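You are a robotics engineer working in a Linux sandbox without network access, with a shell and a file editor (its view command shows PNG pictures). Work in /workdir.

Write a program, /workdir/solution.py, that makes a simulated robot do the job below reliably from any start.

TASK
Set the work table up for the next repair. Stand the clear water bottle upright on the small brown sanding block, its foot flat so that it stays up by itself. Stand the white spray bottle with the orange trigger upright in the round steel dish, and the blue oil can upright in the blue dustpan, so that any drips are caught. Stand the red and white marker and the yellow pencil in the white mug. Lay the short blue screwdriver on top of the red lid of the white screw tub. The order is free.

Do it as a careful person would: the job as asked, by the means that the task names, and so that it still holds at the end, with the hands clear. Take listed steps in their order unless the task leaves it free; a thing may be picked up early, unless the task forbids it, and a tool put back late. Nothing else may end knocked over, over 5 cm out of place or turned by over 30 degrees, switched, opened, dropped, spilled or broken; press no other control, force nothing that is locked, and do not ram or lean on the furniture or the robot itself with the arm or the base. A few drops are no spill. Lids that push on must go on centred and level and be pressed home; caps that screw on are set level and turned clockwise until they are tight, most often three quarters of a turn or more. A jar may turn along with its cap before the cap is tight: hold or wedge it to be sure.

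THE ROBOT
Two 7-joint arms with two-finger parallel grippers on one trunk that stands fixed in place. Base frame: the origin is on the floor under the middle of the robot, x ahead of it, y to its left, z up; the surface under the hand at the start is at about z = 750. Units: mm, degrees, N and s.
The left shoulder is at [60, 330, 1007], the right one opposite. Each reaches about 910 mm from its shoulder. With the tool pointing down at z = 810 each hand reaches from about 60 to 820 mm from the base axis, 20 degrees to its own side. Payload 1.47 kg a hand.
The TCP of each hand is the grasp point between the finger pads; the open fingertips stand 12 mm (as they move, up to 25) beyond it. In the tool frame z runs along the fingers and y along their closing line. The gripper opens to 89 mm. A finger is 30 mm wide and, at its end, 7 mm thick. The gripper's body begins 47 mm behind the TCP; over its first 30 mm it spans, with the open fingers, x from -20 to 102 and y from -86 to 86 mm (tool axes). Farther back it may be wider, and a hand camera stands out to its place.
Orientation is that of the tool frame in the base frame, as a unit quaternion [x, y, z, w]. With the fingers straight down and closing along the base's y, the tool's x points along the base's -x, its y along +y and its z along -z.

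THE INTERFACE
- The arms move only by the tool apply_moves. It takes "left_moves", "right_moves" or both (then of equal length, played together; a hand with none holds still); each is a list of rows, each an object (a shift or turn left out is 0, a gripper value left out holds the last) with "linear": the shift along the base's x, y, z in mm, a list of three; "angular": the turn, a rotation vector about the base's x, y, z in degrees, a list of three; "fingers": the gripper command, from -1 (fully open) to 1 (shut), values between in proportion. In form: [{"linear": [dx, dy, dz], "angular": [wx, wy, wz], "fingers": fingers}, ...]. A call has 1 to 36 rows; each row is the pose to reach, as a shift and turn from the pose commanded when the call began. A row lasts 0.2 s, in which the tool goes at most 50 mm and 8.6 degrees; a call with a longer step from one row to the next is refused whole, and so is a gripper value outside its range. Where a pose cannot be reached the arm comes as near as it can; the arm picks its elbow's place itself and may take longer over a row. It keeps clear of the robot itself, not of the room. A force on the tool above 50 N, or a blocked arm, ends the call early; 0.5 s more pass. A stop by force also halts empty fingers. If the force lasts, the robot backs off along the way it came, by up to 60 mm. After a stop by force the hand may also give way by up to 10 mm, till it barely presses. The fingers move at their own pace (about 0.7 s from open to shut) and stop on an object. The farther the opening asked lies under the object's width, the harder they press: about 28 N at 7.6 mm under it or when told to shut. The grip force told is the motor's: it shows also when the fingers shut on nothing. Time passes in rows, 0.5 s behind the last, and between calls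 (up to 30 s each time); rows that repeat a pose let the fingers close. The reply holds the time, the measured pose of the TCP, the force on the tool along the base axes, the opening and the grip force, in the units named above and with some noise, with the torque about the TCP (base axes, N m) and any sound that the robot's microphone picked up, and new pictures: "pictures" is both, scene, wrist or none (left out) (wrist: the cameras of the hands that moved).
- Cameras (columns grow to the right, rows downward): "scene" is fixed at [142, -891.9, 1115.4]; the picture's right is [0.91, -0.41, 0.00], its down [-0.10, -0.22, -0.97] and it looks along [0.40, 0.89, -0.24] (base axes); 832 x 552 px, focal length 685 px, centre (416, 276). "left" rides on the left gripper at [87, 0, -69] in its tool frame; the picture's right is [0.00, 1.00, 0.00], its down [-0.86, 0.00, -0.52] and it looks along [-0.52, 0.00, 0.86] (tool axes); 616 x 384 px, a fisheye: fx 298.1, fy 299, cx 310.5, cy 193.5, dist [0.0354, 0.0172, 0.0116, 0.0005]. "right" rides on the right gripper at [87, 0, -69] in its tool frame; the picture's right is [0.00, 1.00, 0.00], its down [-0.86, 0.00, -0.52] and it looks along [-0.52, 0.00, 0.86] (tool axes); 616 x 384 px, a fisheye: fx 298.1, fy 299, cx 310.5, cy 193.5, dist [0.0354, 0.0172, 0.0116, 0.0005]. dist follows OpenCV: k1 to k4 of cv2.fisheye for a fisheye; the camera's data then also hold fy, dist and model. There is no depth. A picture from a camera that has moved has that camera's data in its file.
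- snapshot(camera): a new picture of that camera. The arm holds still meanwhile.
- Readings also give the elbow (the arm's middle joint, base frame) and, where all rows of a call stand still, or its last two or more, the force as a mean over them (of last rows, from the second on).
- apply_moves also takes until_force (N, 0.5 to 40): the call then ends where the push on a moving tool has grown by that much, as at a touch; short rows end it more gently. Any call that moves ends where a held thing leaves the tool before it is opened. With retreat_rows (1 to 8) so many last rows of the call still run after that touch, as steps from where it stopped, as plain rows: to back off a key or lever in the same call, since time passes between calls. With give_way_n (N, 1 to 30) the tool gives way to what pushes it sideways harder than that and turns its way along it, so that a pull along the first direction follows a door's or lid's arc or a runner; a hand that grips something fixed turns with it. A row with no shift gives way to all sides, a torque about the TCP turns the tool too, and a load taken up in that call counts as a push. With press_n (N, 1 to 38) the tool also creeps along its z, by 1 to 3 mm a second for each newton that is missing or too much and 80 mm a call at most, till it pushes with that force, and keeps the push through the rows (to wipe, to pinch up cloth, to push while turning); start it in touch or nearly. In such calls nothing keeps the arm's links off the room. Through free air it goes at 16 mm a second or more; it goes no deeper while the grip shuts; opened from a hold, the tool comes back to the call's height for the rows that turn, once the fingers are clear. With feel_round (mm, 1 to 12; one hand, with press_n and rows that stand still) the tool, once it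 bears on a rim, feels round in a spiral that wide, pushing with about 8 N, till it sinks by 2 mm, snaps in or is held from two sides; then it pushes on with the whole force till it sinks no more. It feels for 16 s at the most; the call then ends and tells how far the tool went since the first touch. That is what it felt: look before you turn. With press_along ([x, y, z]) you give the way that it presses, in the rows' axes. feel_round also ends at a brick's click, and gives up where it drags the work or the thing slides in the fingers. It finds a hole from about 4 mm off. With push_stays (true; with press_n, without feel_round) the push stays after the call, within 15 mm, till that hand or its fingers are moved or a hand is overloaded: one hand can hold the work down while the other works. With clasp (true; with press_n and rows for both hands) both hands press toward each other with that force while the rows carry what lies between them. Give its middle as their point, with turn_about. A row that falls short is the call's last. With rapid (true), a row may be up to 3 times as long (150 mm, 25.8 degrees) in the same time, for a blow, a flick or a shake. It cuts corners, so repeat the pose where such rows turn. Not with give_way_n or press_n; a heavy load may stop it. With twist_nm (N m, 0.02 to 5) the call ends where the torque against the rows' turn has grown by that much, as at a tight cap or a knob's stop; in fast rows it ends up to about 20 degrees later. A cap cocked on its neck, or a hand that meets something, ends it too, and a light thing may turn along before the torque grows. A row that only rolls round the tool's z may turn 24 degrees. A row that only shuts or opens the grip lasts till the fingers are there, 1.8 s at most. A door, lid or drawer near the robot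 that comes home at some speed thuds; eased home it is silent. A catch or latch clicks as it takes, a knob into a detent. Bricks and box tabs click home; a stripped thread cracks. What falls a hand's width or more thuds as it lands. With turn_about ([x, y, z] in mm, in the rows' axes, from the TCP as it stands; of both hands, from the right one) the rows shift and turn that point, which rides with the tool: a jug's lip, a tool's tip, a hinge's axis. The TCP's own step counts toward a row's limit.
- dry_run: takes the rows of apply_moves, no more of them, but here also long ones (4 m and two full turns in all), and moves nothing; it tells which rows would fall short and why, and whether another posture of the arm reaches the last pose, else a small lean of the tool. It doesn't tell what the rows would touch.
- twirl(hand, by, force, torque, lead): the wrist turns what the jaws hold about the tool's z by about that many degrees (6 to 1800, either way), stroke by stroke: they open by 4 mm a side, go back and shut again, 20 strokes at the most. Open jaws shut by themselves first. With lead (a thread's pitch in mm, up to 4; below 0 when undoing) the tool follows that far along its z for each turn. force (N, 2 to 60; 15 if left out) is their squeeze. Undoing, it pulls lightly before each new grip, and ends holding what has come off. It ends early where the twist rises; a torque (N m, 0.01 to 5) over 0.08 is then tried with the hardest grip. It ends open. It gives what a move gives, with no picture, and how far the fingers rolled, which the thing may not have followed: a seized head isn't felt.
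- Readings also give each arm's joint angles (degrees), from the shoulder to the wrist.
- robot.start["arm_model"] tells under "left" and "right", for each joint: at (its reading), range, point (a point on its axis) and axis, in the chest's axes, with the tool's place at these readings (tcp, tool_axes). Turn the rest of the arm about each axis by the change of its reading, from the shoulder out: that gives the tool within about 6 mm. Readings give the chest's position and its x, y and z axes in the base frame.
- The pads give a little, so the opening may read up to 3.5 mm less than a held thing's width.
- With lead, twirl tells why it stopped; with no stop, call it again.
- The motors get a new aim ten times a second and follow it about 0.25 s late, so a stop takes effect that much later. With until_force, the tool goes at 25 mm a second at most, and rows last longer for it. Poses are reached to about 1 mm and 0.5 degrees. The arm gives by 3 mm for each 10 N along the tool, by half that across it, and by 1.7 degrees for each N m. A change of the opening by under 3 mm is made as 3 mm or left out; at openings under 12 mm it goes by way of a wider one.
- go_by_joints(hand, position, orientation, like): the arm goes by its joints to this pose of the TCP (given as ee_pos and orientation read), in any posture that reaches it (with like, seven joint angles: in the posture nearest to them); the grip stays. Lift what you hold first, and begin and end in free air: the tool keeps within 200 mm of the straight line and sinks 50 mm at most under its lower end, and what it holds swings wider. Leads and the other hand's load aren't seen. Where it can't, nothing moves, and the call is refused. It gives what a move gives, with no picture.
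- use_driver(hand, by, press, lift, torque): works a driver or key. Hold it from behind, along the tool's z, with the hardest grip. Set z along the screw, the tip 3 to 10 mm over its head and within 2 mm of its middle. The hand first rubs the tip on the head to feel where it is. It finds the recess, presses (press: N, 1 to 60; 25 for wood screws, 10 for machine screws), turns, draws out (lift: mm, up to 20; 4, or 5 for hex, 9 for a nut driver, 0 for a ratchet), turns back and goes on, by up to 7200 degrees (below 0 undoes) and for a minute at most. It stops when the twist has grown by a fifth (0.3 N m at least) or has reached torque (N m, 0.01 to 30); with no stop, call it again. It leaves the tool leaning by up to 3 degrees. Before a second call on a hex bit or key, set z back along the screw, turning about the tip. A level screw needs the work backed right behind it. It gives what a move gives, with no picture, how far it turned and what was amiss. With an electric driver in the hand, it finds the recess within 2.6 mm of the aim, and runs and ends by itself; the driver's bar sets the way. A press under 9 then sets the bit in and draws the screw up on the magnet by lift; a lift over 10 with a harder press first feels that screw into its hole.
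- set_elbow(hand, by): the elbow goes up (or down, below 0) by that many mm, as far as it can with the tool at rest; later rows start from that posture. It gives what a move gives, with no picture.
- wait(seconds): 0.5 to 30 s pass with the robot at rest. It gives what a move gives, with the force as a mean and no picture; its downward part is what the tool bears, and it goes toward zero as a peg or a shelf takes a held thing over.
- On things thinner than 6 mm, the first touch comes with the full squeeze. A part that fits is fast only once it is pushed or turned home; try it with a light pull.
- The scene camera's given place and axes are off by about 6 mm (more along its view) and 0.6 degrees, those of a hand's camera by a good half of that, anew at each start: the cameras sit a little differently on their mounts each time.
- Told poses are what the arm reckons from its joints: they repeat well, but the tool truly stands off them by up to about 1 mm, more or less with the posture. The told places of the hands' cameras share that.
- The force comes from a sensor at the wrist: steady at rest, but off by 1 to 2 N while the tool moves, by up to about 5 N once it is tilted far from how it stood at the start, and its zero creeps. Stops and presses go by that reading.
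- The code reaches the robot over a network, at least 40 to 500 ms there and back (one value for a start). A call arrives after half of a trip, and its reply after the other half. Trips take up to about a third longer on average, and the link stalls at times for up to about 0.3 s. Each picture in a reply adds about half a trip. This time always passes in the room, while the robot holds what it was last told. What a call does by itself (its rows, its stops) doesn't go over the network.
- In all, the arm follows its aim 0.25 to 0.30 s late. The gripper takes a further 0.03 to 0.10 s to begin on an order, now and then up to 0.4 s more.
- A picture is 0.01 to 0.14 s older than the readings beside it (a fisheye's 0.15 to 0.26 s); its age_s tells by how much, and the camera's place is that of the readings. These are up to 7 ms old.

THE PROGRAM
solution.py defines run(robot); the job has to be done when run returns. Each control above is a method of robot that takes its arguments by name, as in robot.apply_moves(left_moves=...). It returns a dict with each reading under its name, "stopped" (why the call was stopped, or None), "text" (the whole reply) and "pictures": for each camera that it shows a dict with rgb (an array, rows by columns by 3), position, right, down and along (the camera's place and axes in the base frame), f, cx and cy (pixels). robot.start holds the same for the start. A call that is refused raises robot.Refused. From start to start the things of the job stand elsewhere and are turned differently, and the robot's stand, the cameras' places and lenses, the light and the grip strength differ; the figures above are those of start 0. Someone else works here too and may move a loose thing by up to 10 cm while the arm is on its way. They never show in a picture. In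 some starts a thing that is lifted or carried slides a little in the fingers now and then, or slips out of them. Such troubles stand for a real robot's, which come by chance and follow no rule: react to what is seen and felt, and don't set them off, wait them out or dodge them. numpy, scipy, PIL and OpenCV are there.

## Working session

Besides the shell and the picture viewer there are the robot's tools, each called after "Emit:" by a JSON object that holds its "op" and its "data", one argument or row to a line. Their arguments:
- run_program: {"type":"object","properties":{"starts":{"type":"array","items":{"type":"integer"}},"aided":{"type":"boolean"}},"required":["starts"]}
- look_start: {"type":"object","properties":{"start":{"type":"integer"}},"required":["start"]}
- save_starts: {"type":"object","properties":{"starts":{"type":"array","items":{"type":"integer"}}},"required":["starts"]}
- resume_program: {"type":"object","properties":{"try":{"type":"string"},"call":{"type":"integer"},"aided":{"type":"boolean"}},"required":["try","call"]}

Start 0 reads:
clock: 0.0
left_ee_pos: [371.6, 123.3, 1087.2]
left_orientation: [0.0, 1.0, 0.0, 0.0]
left_ft_force: [0.0, 0.0, 0.0]
left_wrist_torque: [0.0, 0.0, 0.0]
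left_opening: 88.7
left_grasp_force: 0.0
left_joint angles: [53.1, -21.1, -15.8, 117.2, -5.7, 83.2, -141.0]
left_elbow: [37.2, 385.0, 1299.0]
right_ee_pos: [398.3, -236.8, 1071.5]
right_orientation: [0.001, 1.0, -0.001, 0.0]
right_ft_force: [0.0, 0.0, 0.0]
right_wrist_torque: [0.0, 0.0, 0.0]
right_opening: 88.7
right_grasp_force: 0.0
right_joint angles: [76.5, -38.8, -43.3, 122.3, -25.5, 88.2, -138.8]
right_elbow: [58.8, -487.9, 1259.0]
chest position: [0.0, 0.1, 1007.2]
chest axes: [[1.0, -0.0002, 0.0], [0.0002, 1.0, 0.0], [0.0, 0.0, 1.0]]
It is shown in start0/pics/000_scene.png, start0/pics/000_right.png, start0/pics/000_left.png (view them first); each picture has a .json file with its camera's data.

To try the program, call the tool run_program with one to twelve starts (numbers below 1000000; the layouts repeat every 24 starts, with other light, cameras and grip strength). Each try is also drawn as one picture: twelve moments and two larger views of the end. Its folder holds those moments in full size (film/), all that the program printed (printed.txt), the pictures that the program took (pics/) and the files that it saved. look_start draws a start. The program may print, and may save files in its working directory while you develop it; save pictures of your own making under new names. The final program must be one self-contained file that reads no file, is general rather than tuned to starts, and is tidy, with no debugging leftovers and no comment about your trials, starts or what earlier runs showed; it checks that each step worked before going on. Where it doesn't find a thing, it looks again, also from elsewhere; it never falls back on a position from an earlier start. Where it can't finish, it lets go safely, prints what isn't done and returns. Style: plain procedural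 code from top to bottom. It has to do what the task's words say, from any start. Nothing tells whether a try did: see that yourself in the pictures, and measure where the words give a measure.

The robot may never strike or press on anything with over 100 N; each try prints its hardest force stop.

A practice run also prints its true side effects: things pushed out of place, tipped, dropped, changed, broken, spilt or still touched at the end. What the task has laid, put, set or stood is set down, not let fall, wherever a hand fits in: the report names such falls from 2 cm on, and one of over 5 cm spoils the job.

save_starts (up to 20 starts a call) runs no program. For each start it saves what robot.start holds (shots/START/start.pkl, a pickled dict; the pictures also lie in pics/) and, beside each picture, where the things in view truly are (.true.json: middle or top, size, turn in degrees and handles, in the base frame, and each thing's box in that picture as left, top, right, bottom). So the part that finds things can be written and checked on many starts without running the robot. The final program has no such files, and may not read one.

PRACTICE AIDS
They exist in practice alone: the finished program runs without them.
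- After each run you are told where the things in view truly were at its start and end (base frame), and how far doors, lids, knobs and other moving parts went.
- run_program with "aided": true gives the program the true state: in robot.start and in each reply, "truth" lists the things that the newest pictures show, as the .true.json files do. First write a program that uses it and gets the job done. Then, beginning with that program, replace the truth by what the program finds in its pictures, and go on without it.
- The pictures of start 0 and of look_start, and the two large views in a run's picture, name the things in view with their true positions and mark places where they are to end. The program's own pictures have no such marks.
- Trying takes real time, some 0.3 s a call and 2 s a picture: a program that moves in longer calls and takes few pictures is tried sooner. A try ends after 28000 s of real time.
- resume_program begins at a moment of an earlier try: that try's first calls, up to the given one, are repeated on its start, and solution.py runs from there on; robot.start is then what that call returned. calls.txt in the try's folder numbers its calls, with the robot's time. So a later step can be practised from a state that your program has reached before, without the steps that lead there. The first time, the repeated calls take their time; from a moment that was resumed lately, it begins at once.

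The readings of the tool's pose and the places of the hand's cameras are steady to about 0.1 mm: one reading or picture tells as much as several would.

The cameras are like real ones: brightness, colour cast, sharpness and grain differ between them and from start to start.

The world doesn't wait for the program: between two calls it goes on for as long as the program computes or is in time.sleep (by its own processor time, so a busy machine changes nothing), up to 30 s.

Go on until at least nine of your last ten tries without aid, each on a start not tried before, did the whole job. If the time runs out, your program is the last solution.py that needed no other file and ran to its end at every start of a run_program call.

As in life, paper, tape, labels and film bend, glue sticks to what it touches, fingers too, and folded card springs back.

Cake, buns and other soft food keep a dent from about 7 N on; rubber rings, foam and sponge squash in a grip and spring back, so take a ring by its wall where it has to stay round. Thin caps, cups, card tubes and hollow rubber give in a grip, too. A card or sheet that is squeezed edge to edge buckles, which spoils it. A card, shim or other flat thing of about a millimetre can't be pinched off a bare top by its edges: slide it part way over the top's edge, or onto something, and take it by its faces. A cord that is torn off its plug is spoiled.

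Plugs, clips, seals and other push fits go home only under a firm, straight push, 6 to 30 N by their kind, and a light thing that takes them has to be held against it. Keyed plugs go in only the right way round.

```bash
cd /workdir; ls -laR . | head -50; cat start0/pics/*.json; nproc; free -g; python3 -V; pip list 2>/dev/null
```

```text
.:
total 16
drwxr-xr-x  4 agent agent 4096 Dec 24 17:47 .
drwxr-xr-x 22 root  root  4096 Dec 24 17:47 ..
drwxr-xr-x  2 agent agent 4096 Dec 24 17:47 pics
drwxr-xr-x  3 agent agent 4096 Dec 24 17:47 start0

./pics:
total 8
drwxr-xr-x 2 agent agent 4096 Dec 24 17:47 .
drwxr-xr-x 4 agent agent 4096 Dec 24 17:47 ..

./start0:
total 12
drwxr-xr-x 3 agent agent 4096 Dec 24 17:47 .
drwxr-xr-x 4 agent agent 4096 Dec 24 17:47 ..
drwxr-xr-x 2 agent agent 4096 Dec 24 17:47 pics

./start0/pics:
total 1468
drwxr-xr-x 2 agent agent   4096 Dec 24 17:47 .
drwxr-xr-x 3 agent agent   4096 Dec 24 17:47 ..
-rw-r--r-- 1 agent agent    268 Jan  1  1970 000_left.json
-rw-r--r-- 1 agent agent 388770 Jan  1  1970 000_left.png
-rw-r--r-- 1 agent agent    270 Jan  1  1970 000_right.json
-rw-r--r-- 1 agent agent 359856 Jan  1  1970 000_right.png
-rw-r--r-- 1 agent agent    197 Jan  1  1970 000_scene.json
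-rw-r--r-- 1 agent agent 730466 Jan  1  1970 000_scene.png
{"position": [284.9, 122.8, 1156.1], "right": [-0.0007, 1.0, 0.0004], "down": [0.8563, 0.0005, 0.5164], "along": [0.5164, 0.0008, -0.8563], "f": 298.1, "cx": 310.5, "cy": 193.5, "fy": 299.0, "dist": [0.0354, 0.0172, 0.0116, 0.0005], "model": "fisheye", "age_s": 0.204}{"position": [311.9, -236.9, 1140.9], "right": [0.0006, 1.0, -0.0015], "down": [0.8557, 0.0002, 0.5174], "along": [0.5174, -0.0016, -0.8557], "f": 298.1, "cx": 310.5, "cy": 193.5, "fy": 299.0, "dist": [0.0354, 0.0172, 0.0116, 0.0005], "model": "fisheye", "age_s": 0.224}{"position": [142.0, -891.9, 1115.4], "right": [0.9128, -0.4083, 0.0], "down": [-0.0981, -0.2194, -0.9707], "along": [0.3964, 0.8861, -0.2404], "f": 685.0, "cx": 416.0, "cy": 276.0, "age_s": 0.056}2
               total        used        free      shared  buff/cache   available
Mem:               3           0           3           0           0           3
Swap:              0           0           0
Python 3.13.15
```

View /workdir/start0/pics/000_scene.png

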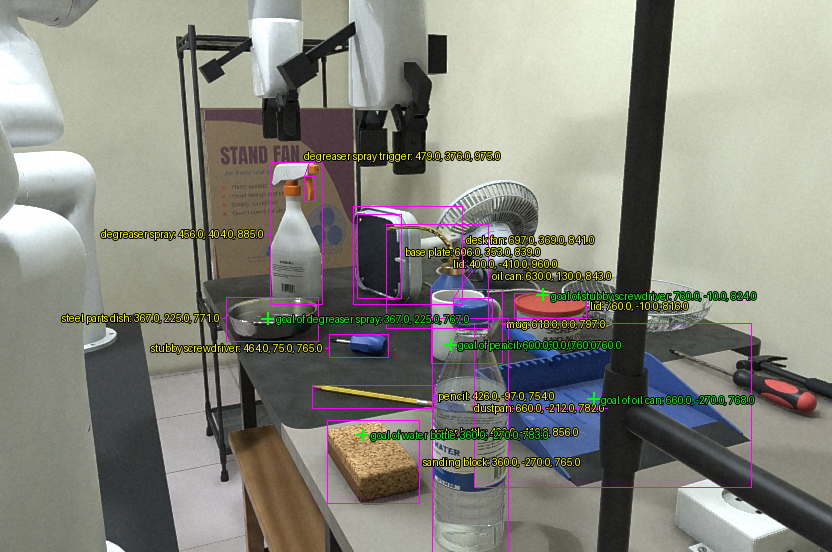

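View /workdir/start0/pics/000_right.png

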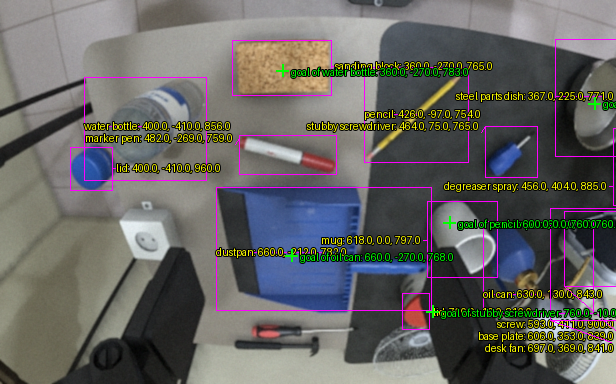

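View /workdir/start0/pics/000_left.png

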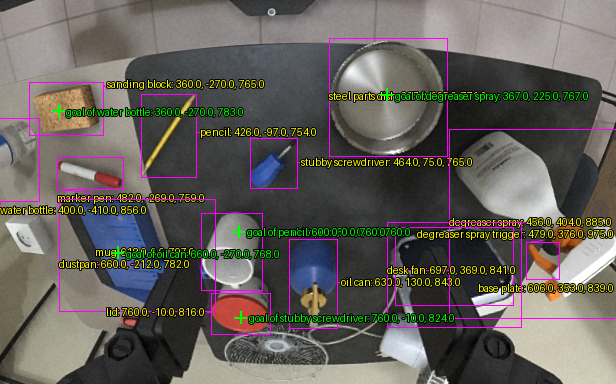

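Emit:
{"op": "save_starts", "data": {
  "starts": [0,1,2,3,4,5,6,7,8,9,10,11,12,13,14,15,16,17,18,19]
}}

```text
shots/0: start.pkl, pics/000_scene.true.json, pics/000_right.true.json, pics/000_left.true.json
shots/1: start.pkl, pics/000_scene.true.json, pics/000_right.true.json, pics/000_left.true.json
shots/2: start.pkl, pics/000_scene.true.json, pics/000_right.true.json, pics/000_left.true.json
shots/3: start.pkl, pics/000_scene.true.json, pics/000_right.true.json, pics/000_left.true.json
shots/4: start.pkl, pics/000_scene.true.json, pics/000_right.true.json, pics/000_left.true.json
shots/5: start.pkl, pics/000_scene.true.json, pics/000_right.true.json, pics/000_left.true.json
shots/6: start.pkl, pics/000_scene.true.json, pics/000_right.true.json, pics/000_left.true.json
shots/7: start.pkl, pics/000_scene.true.json, pics/000_right.true.json, pics/000_left.true.json
shots/8: start.pkl, pics/000_scene.true.json, pics/000_right.true.json, pics/000_left.true.json
shots/9: start.pkl, pics/000_scene.true.json, pics/000_right.true.json, pics/000_left.true.json
shots/10: start.pkl, pics/000_scene.true.json, pics/000_right.true.json, pics/000_left.true.json
shots/11: start.pkl, pics/000_scene.true.json, pics/000_right.true.json, pics/000_left.true.json
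shots/12: start.pkl, pics/000_scene.true.json, pics/000_right.true.json, pics/000_left.true.json
shots/13: start.pkl, pics/000_scene.true.json, pics/000_right.true.json, pics/000_left.true.json
shots/14: start.pkl, pics/000_scene.true.json, pics/000_right.true.json, pics/000_left.true.json
shots/15: start.pkl, pics/000_scene.true.json, pics/000_right.true.json, pics/000_left.true.json
shots/16: start.pkl, pics/000_scene.true.json, pics/000_right.true.json, pics/000_left.true.json
shots/17: start.pkl, pics/000_scene.true.json, pics/000_right.true.json, pics/000_left.true.json
shots/18: start.pkl, pics/000_scene.true.json, pics/000_right.true.json, pics/000_left.true.json
shots/19: start.pkl, pics/000_scene.true.json, pics/000_right.true.json, pics/000_left.true.json
```

Emit:
{"op": "save_starts", "data": {
  "starts": [20,21,22,23,24,25,26,27,28,29,30,31,32,33,34,35,36,37,38,39]
}}

```text
shots/20: start.pkl, pics/000_scene.true.json, pics/000_right.true.json, pics/000_left.true.json
shots/21: start.pkl, pics/000_scene.true.json, pics/000_right.true.json, pics/000_left.true.json
shots/22: start.pkl, pics/000_scene.true.json, pics/000_right.true.json, pics/000_left.true.json
shots/23: start.pkl, pics/000_scene.true.json, pics/000_right.true.json, pics/000_left.true.json
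shots/24: start.pkl, pics/000_scene.true.json, pics/000_right.true.json, pics/000_left.true.json
shots/25: start.pkl, pics/000_scene.true.json, pics/000_right.true.json, pics/000_left.true.json
shots/26: start.pkl, pics/000_scene.true.json, pics/000_right.true.json, pics/000_left.true.json
shots/27: start.pkl, pics/000_scene.true.json, pics/000_right.true.json, pics/000_left.true.json
shots/28: start.pkl, pics/000_scene.true.json, pics/000_right.true.json, pics/000_left.true.json
shots/29: start.pkl, pics/000_scene.true.json, pics/000_right.true.json, pics/000_left.true.json
shots/30: start.pkl, pics/000_scene.true.json, pics/000_right.true.json, pics/000_left.true.json
shots/31: start.pkl, pics/000_scene.true.json, pics/000_right.true.json, pics/000_left.true.json
shots/32: start.pkl, pics/000_scene.true.json, pics/000_right.true.json, pics/000_left.true.json
shots/33: start.pkl, pics/000_scene.true.json, pics/000_right.true.json, pics/000_left.true.json
shots/34: start.pkl, pics/000_scene.true.json, pics/000_right.true.json, pics/000_left.true.json
shots/35: start.pkl, pics/000_scene.true.json, pics/000_right.true.json, pics/000_left.true.json
shots/36: start.pkl, pics/000_scene.true.json, pics/000_right.true.json, pics/000_left.true.json
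shots/37: start.pkl, pics/000_scene.true.json, pics/000_right.true.json, pics/000_left.true.json
shots/38: start.pkl, pics/000_scene.true.json, pics/000_right.true.json, pics/000_left.true.json
shots/39: start.pkl, pics/000_scene.true.json, pics/000_right.true.json, pics/000_left.true.json
```

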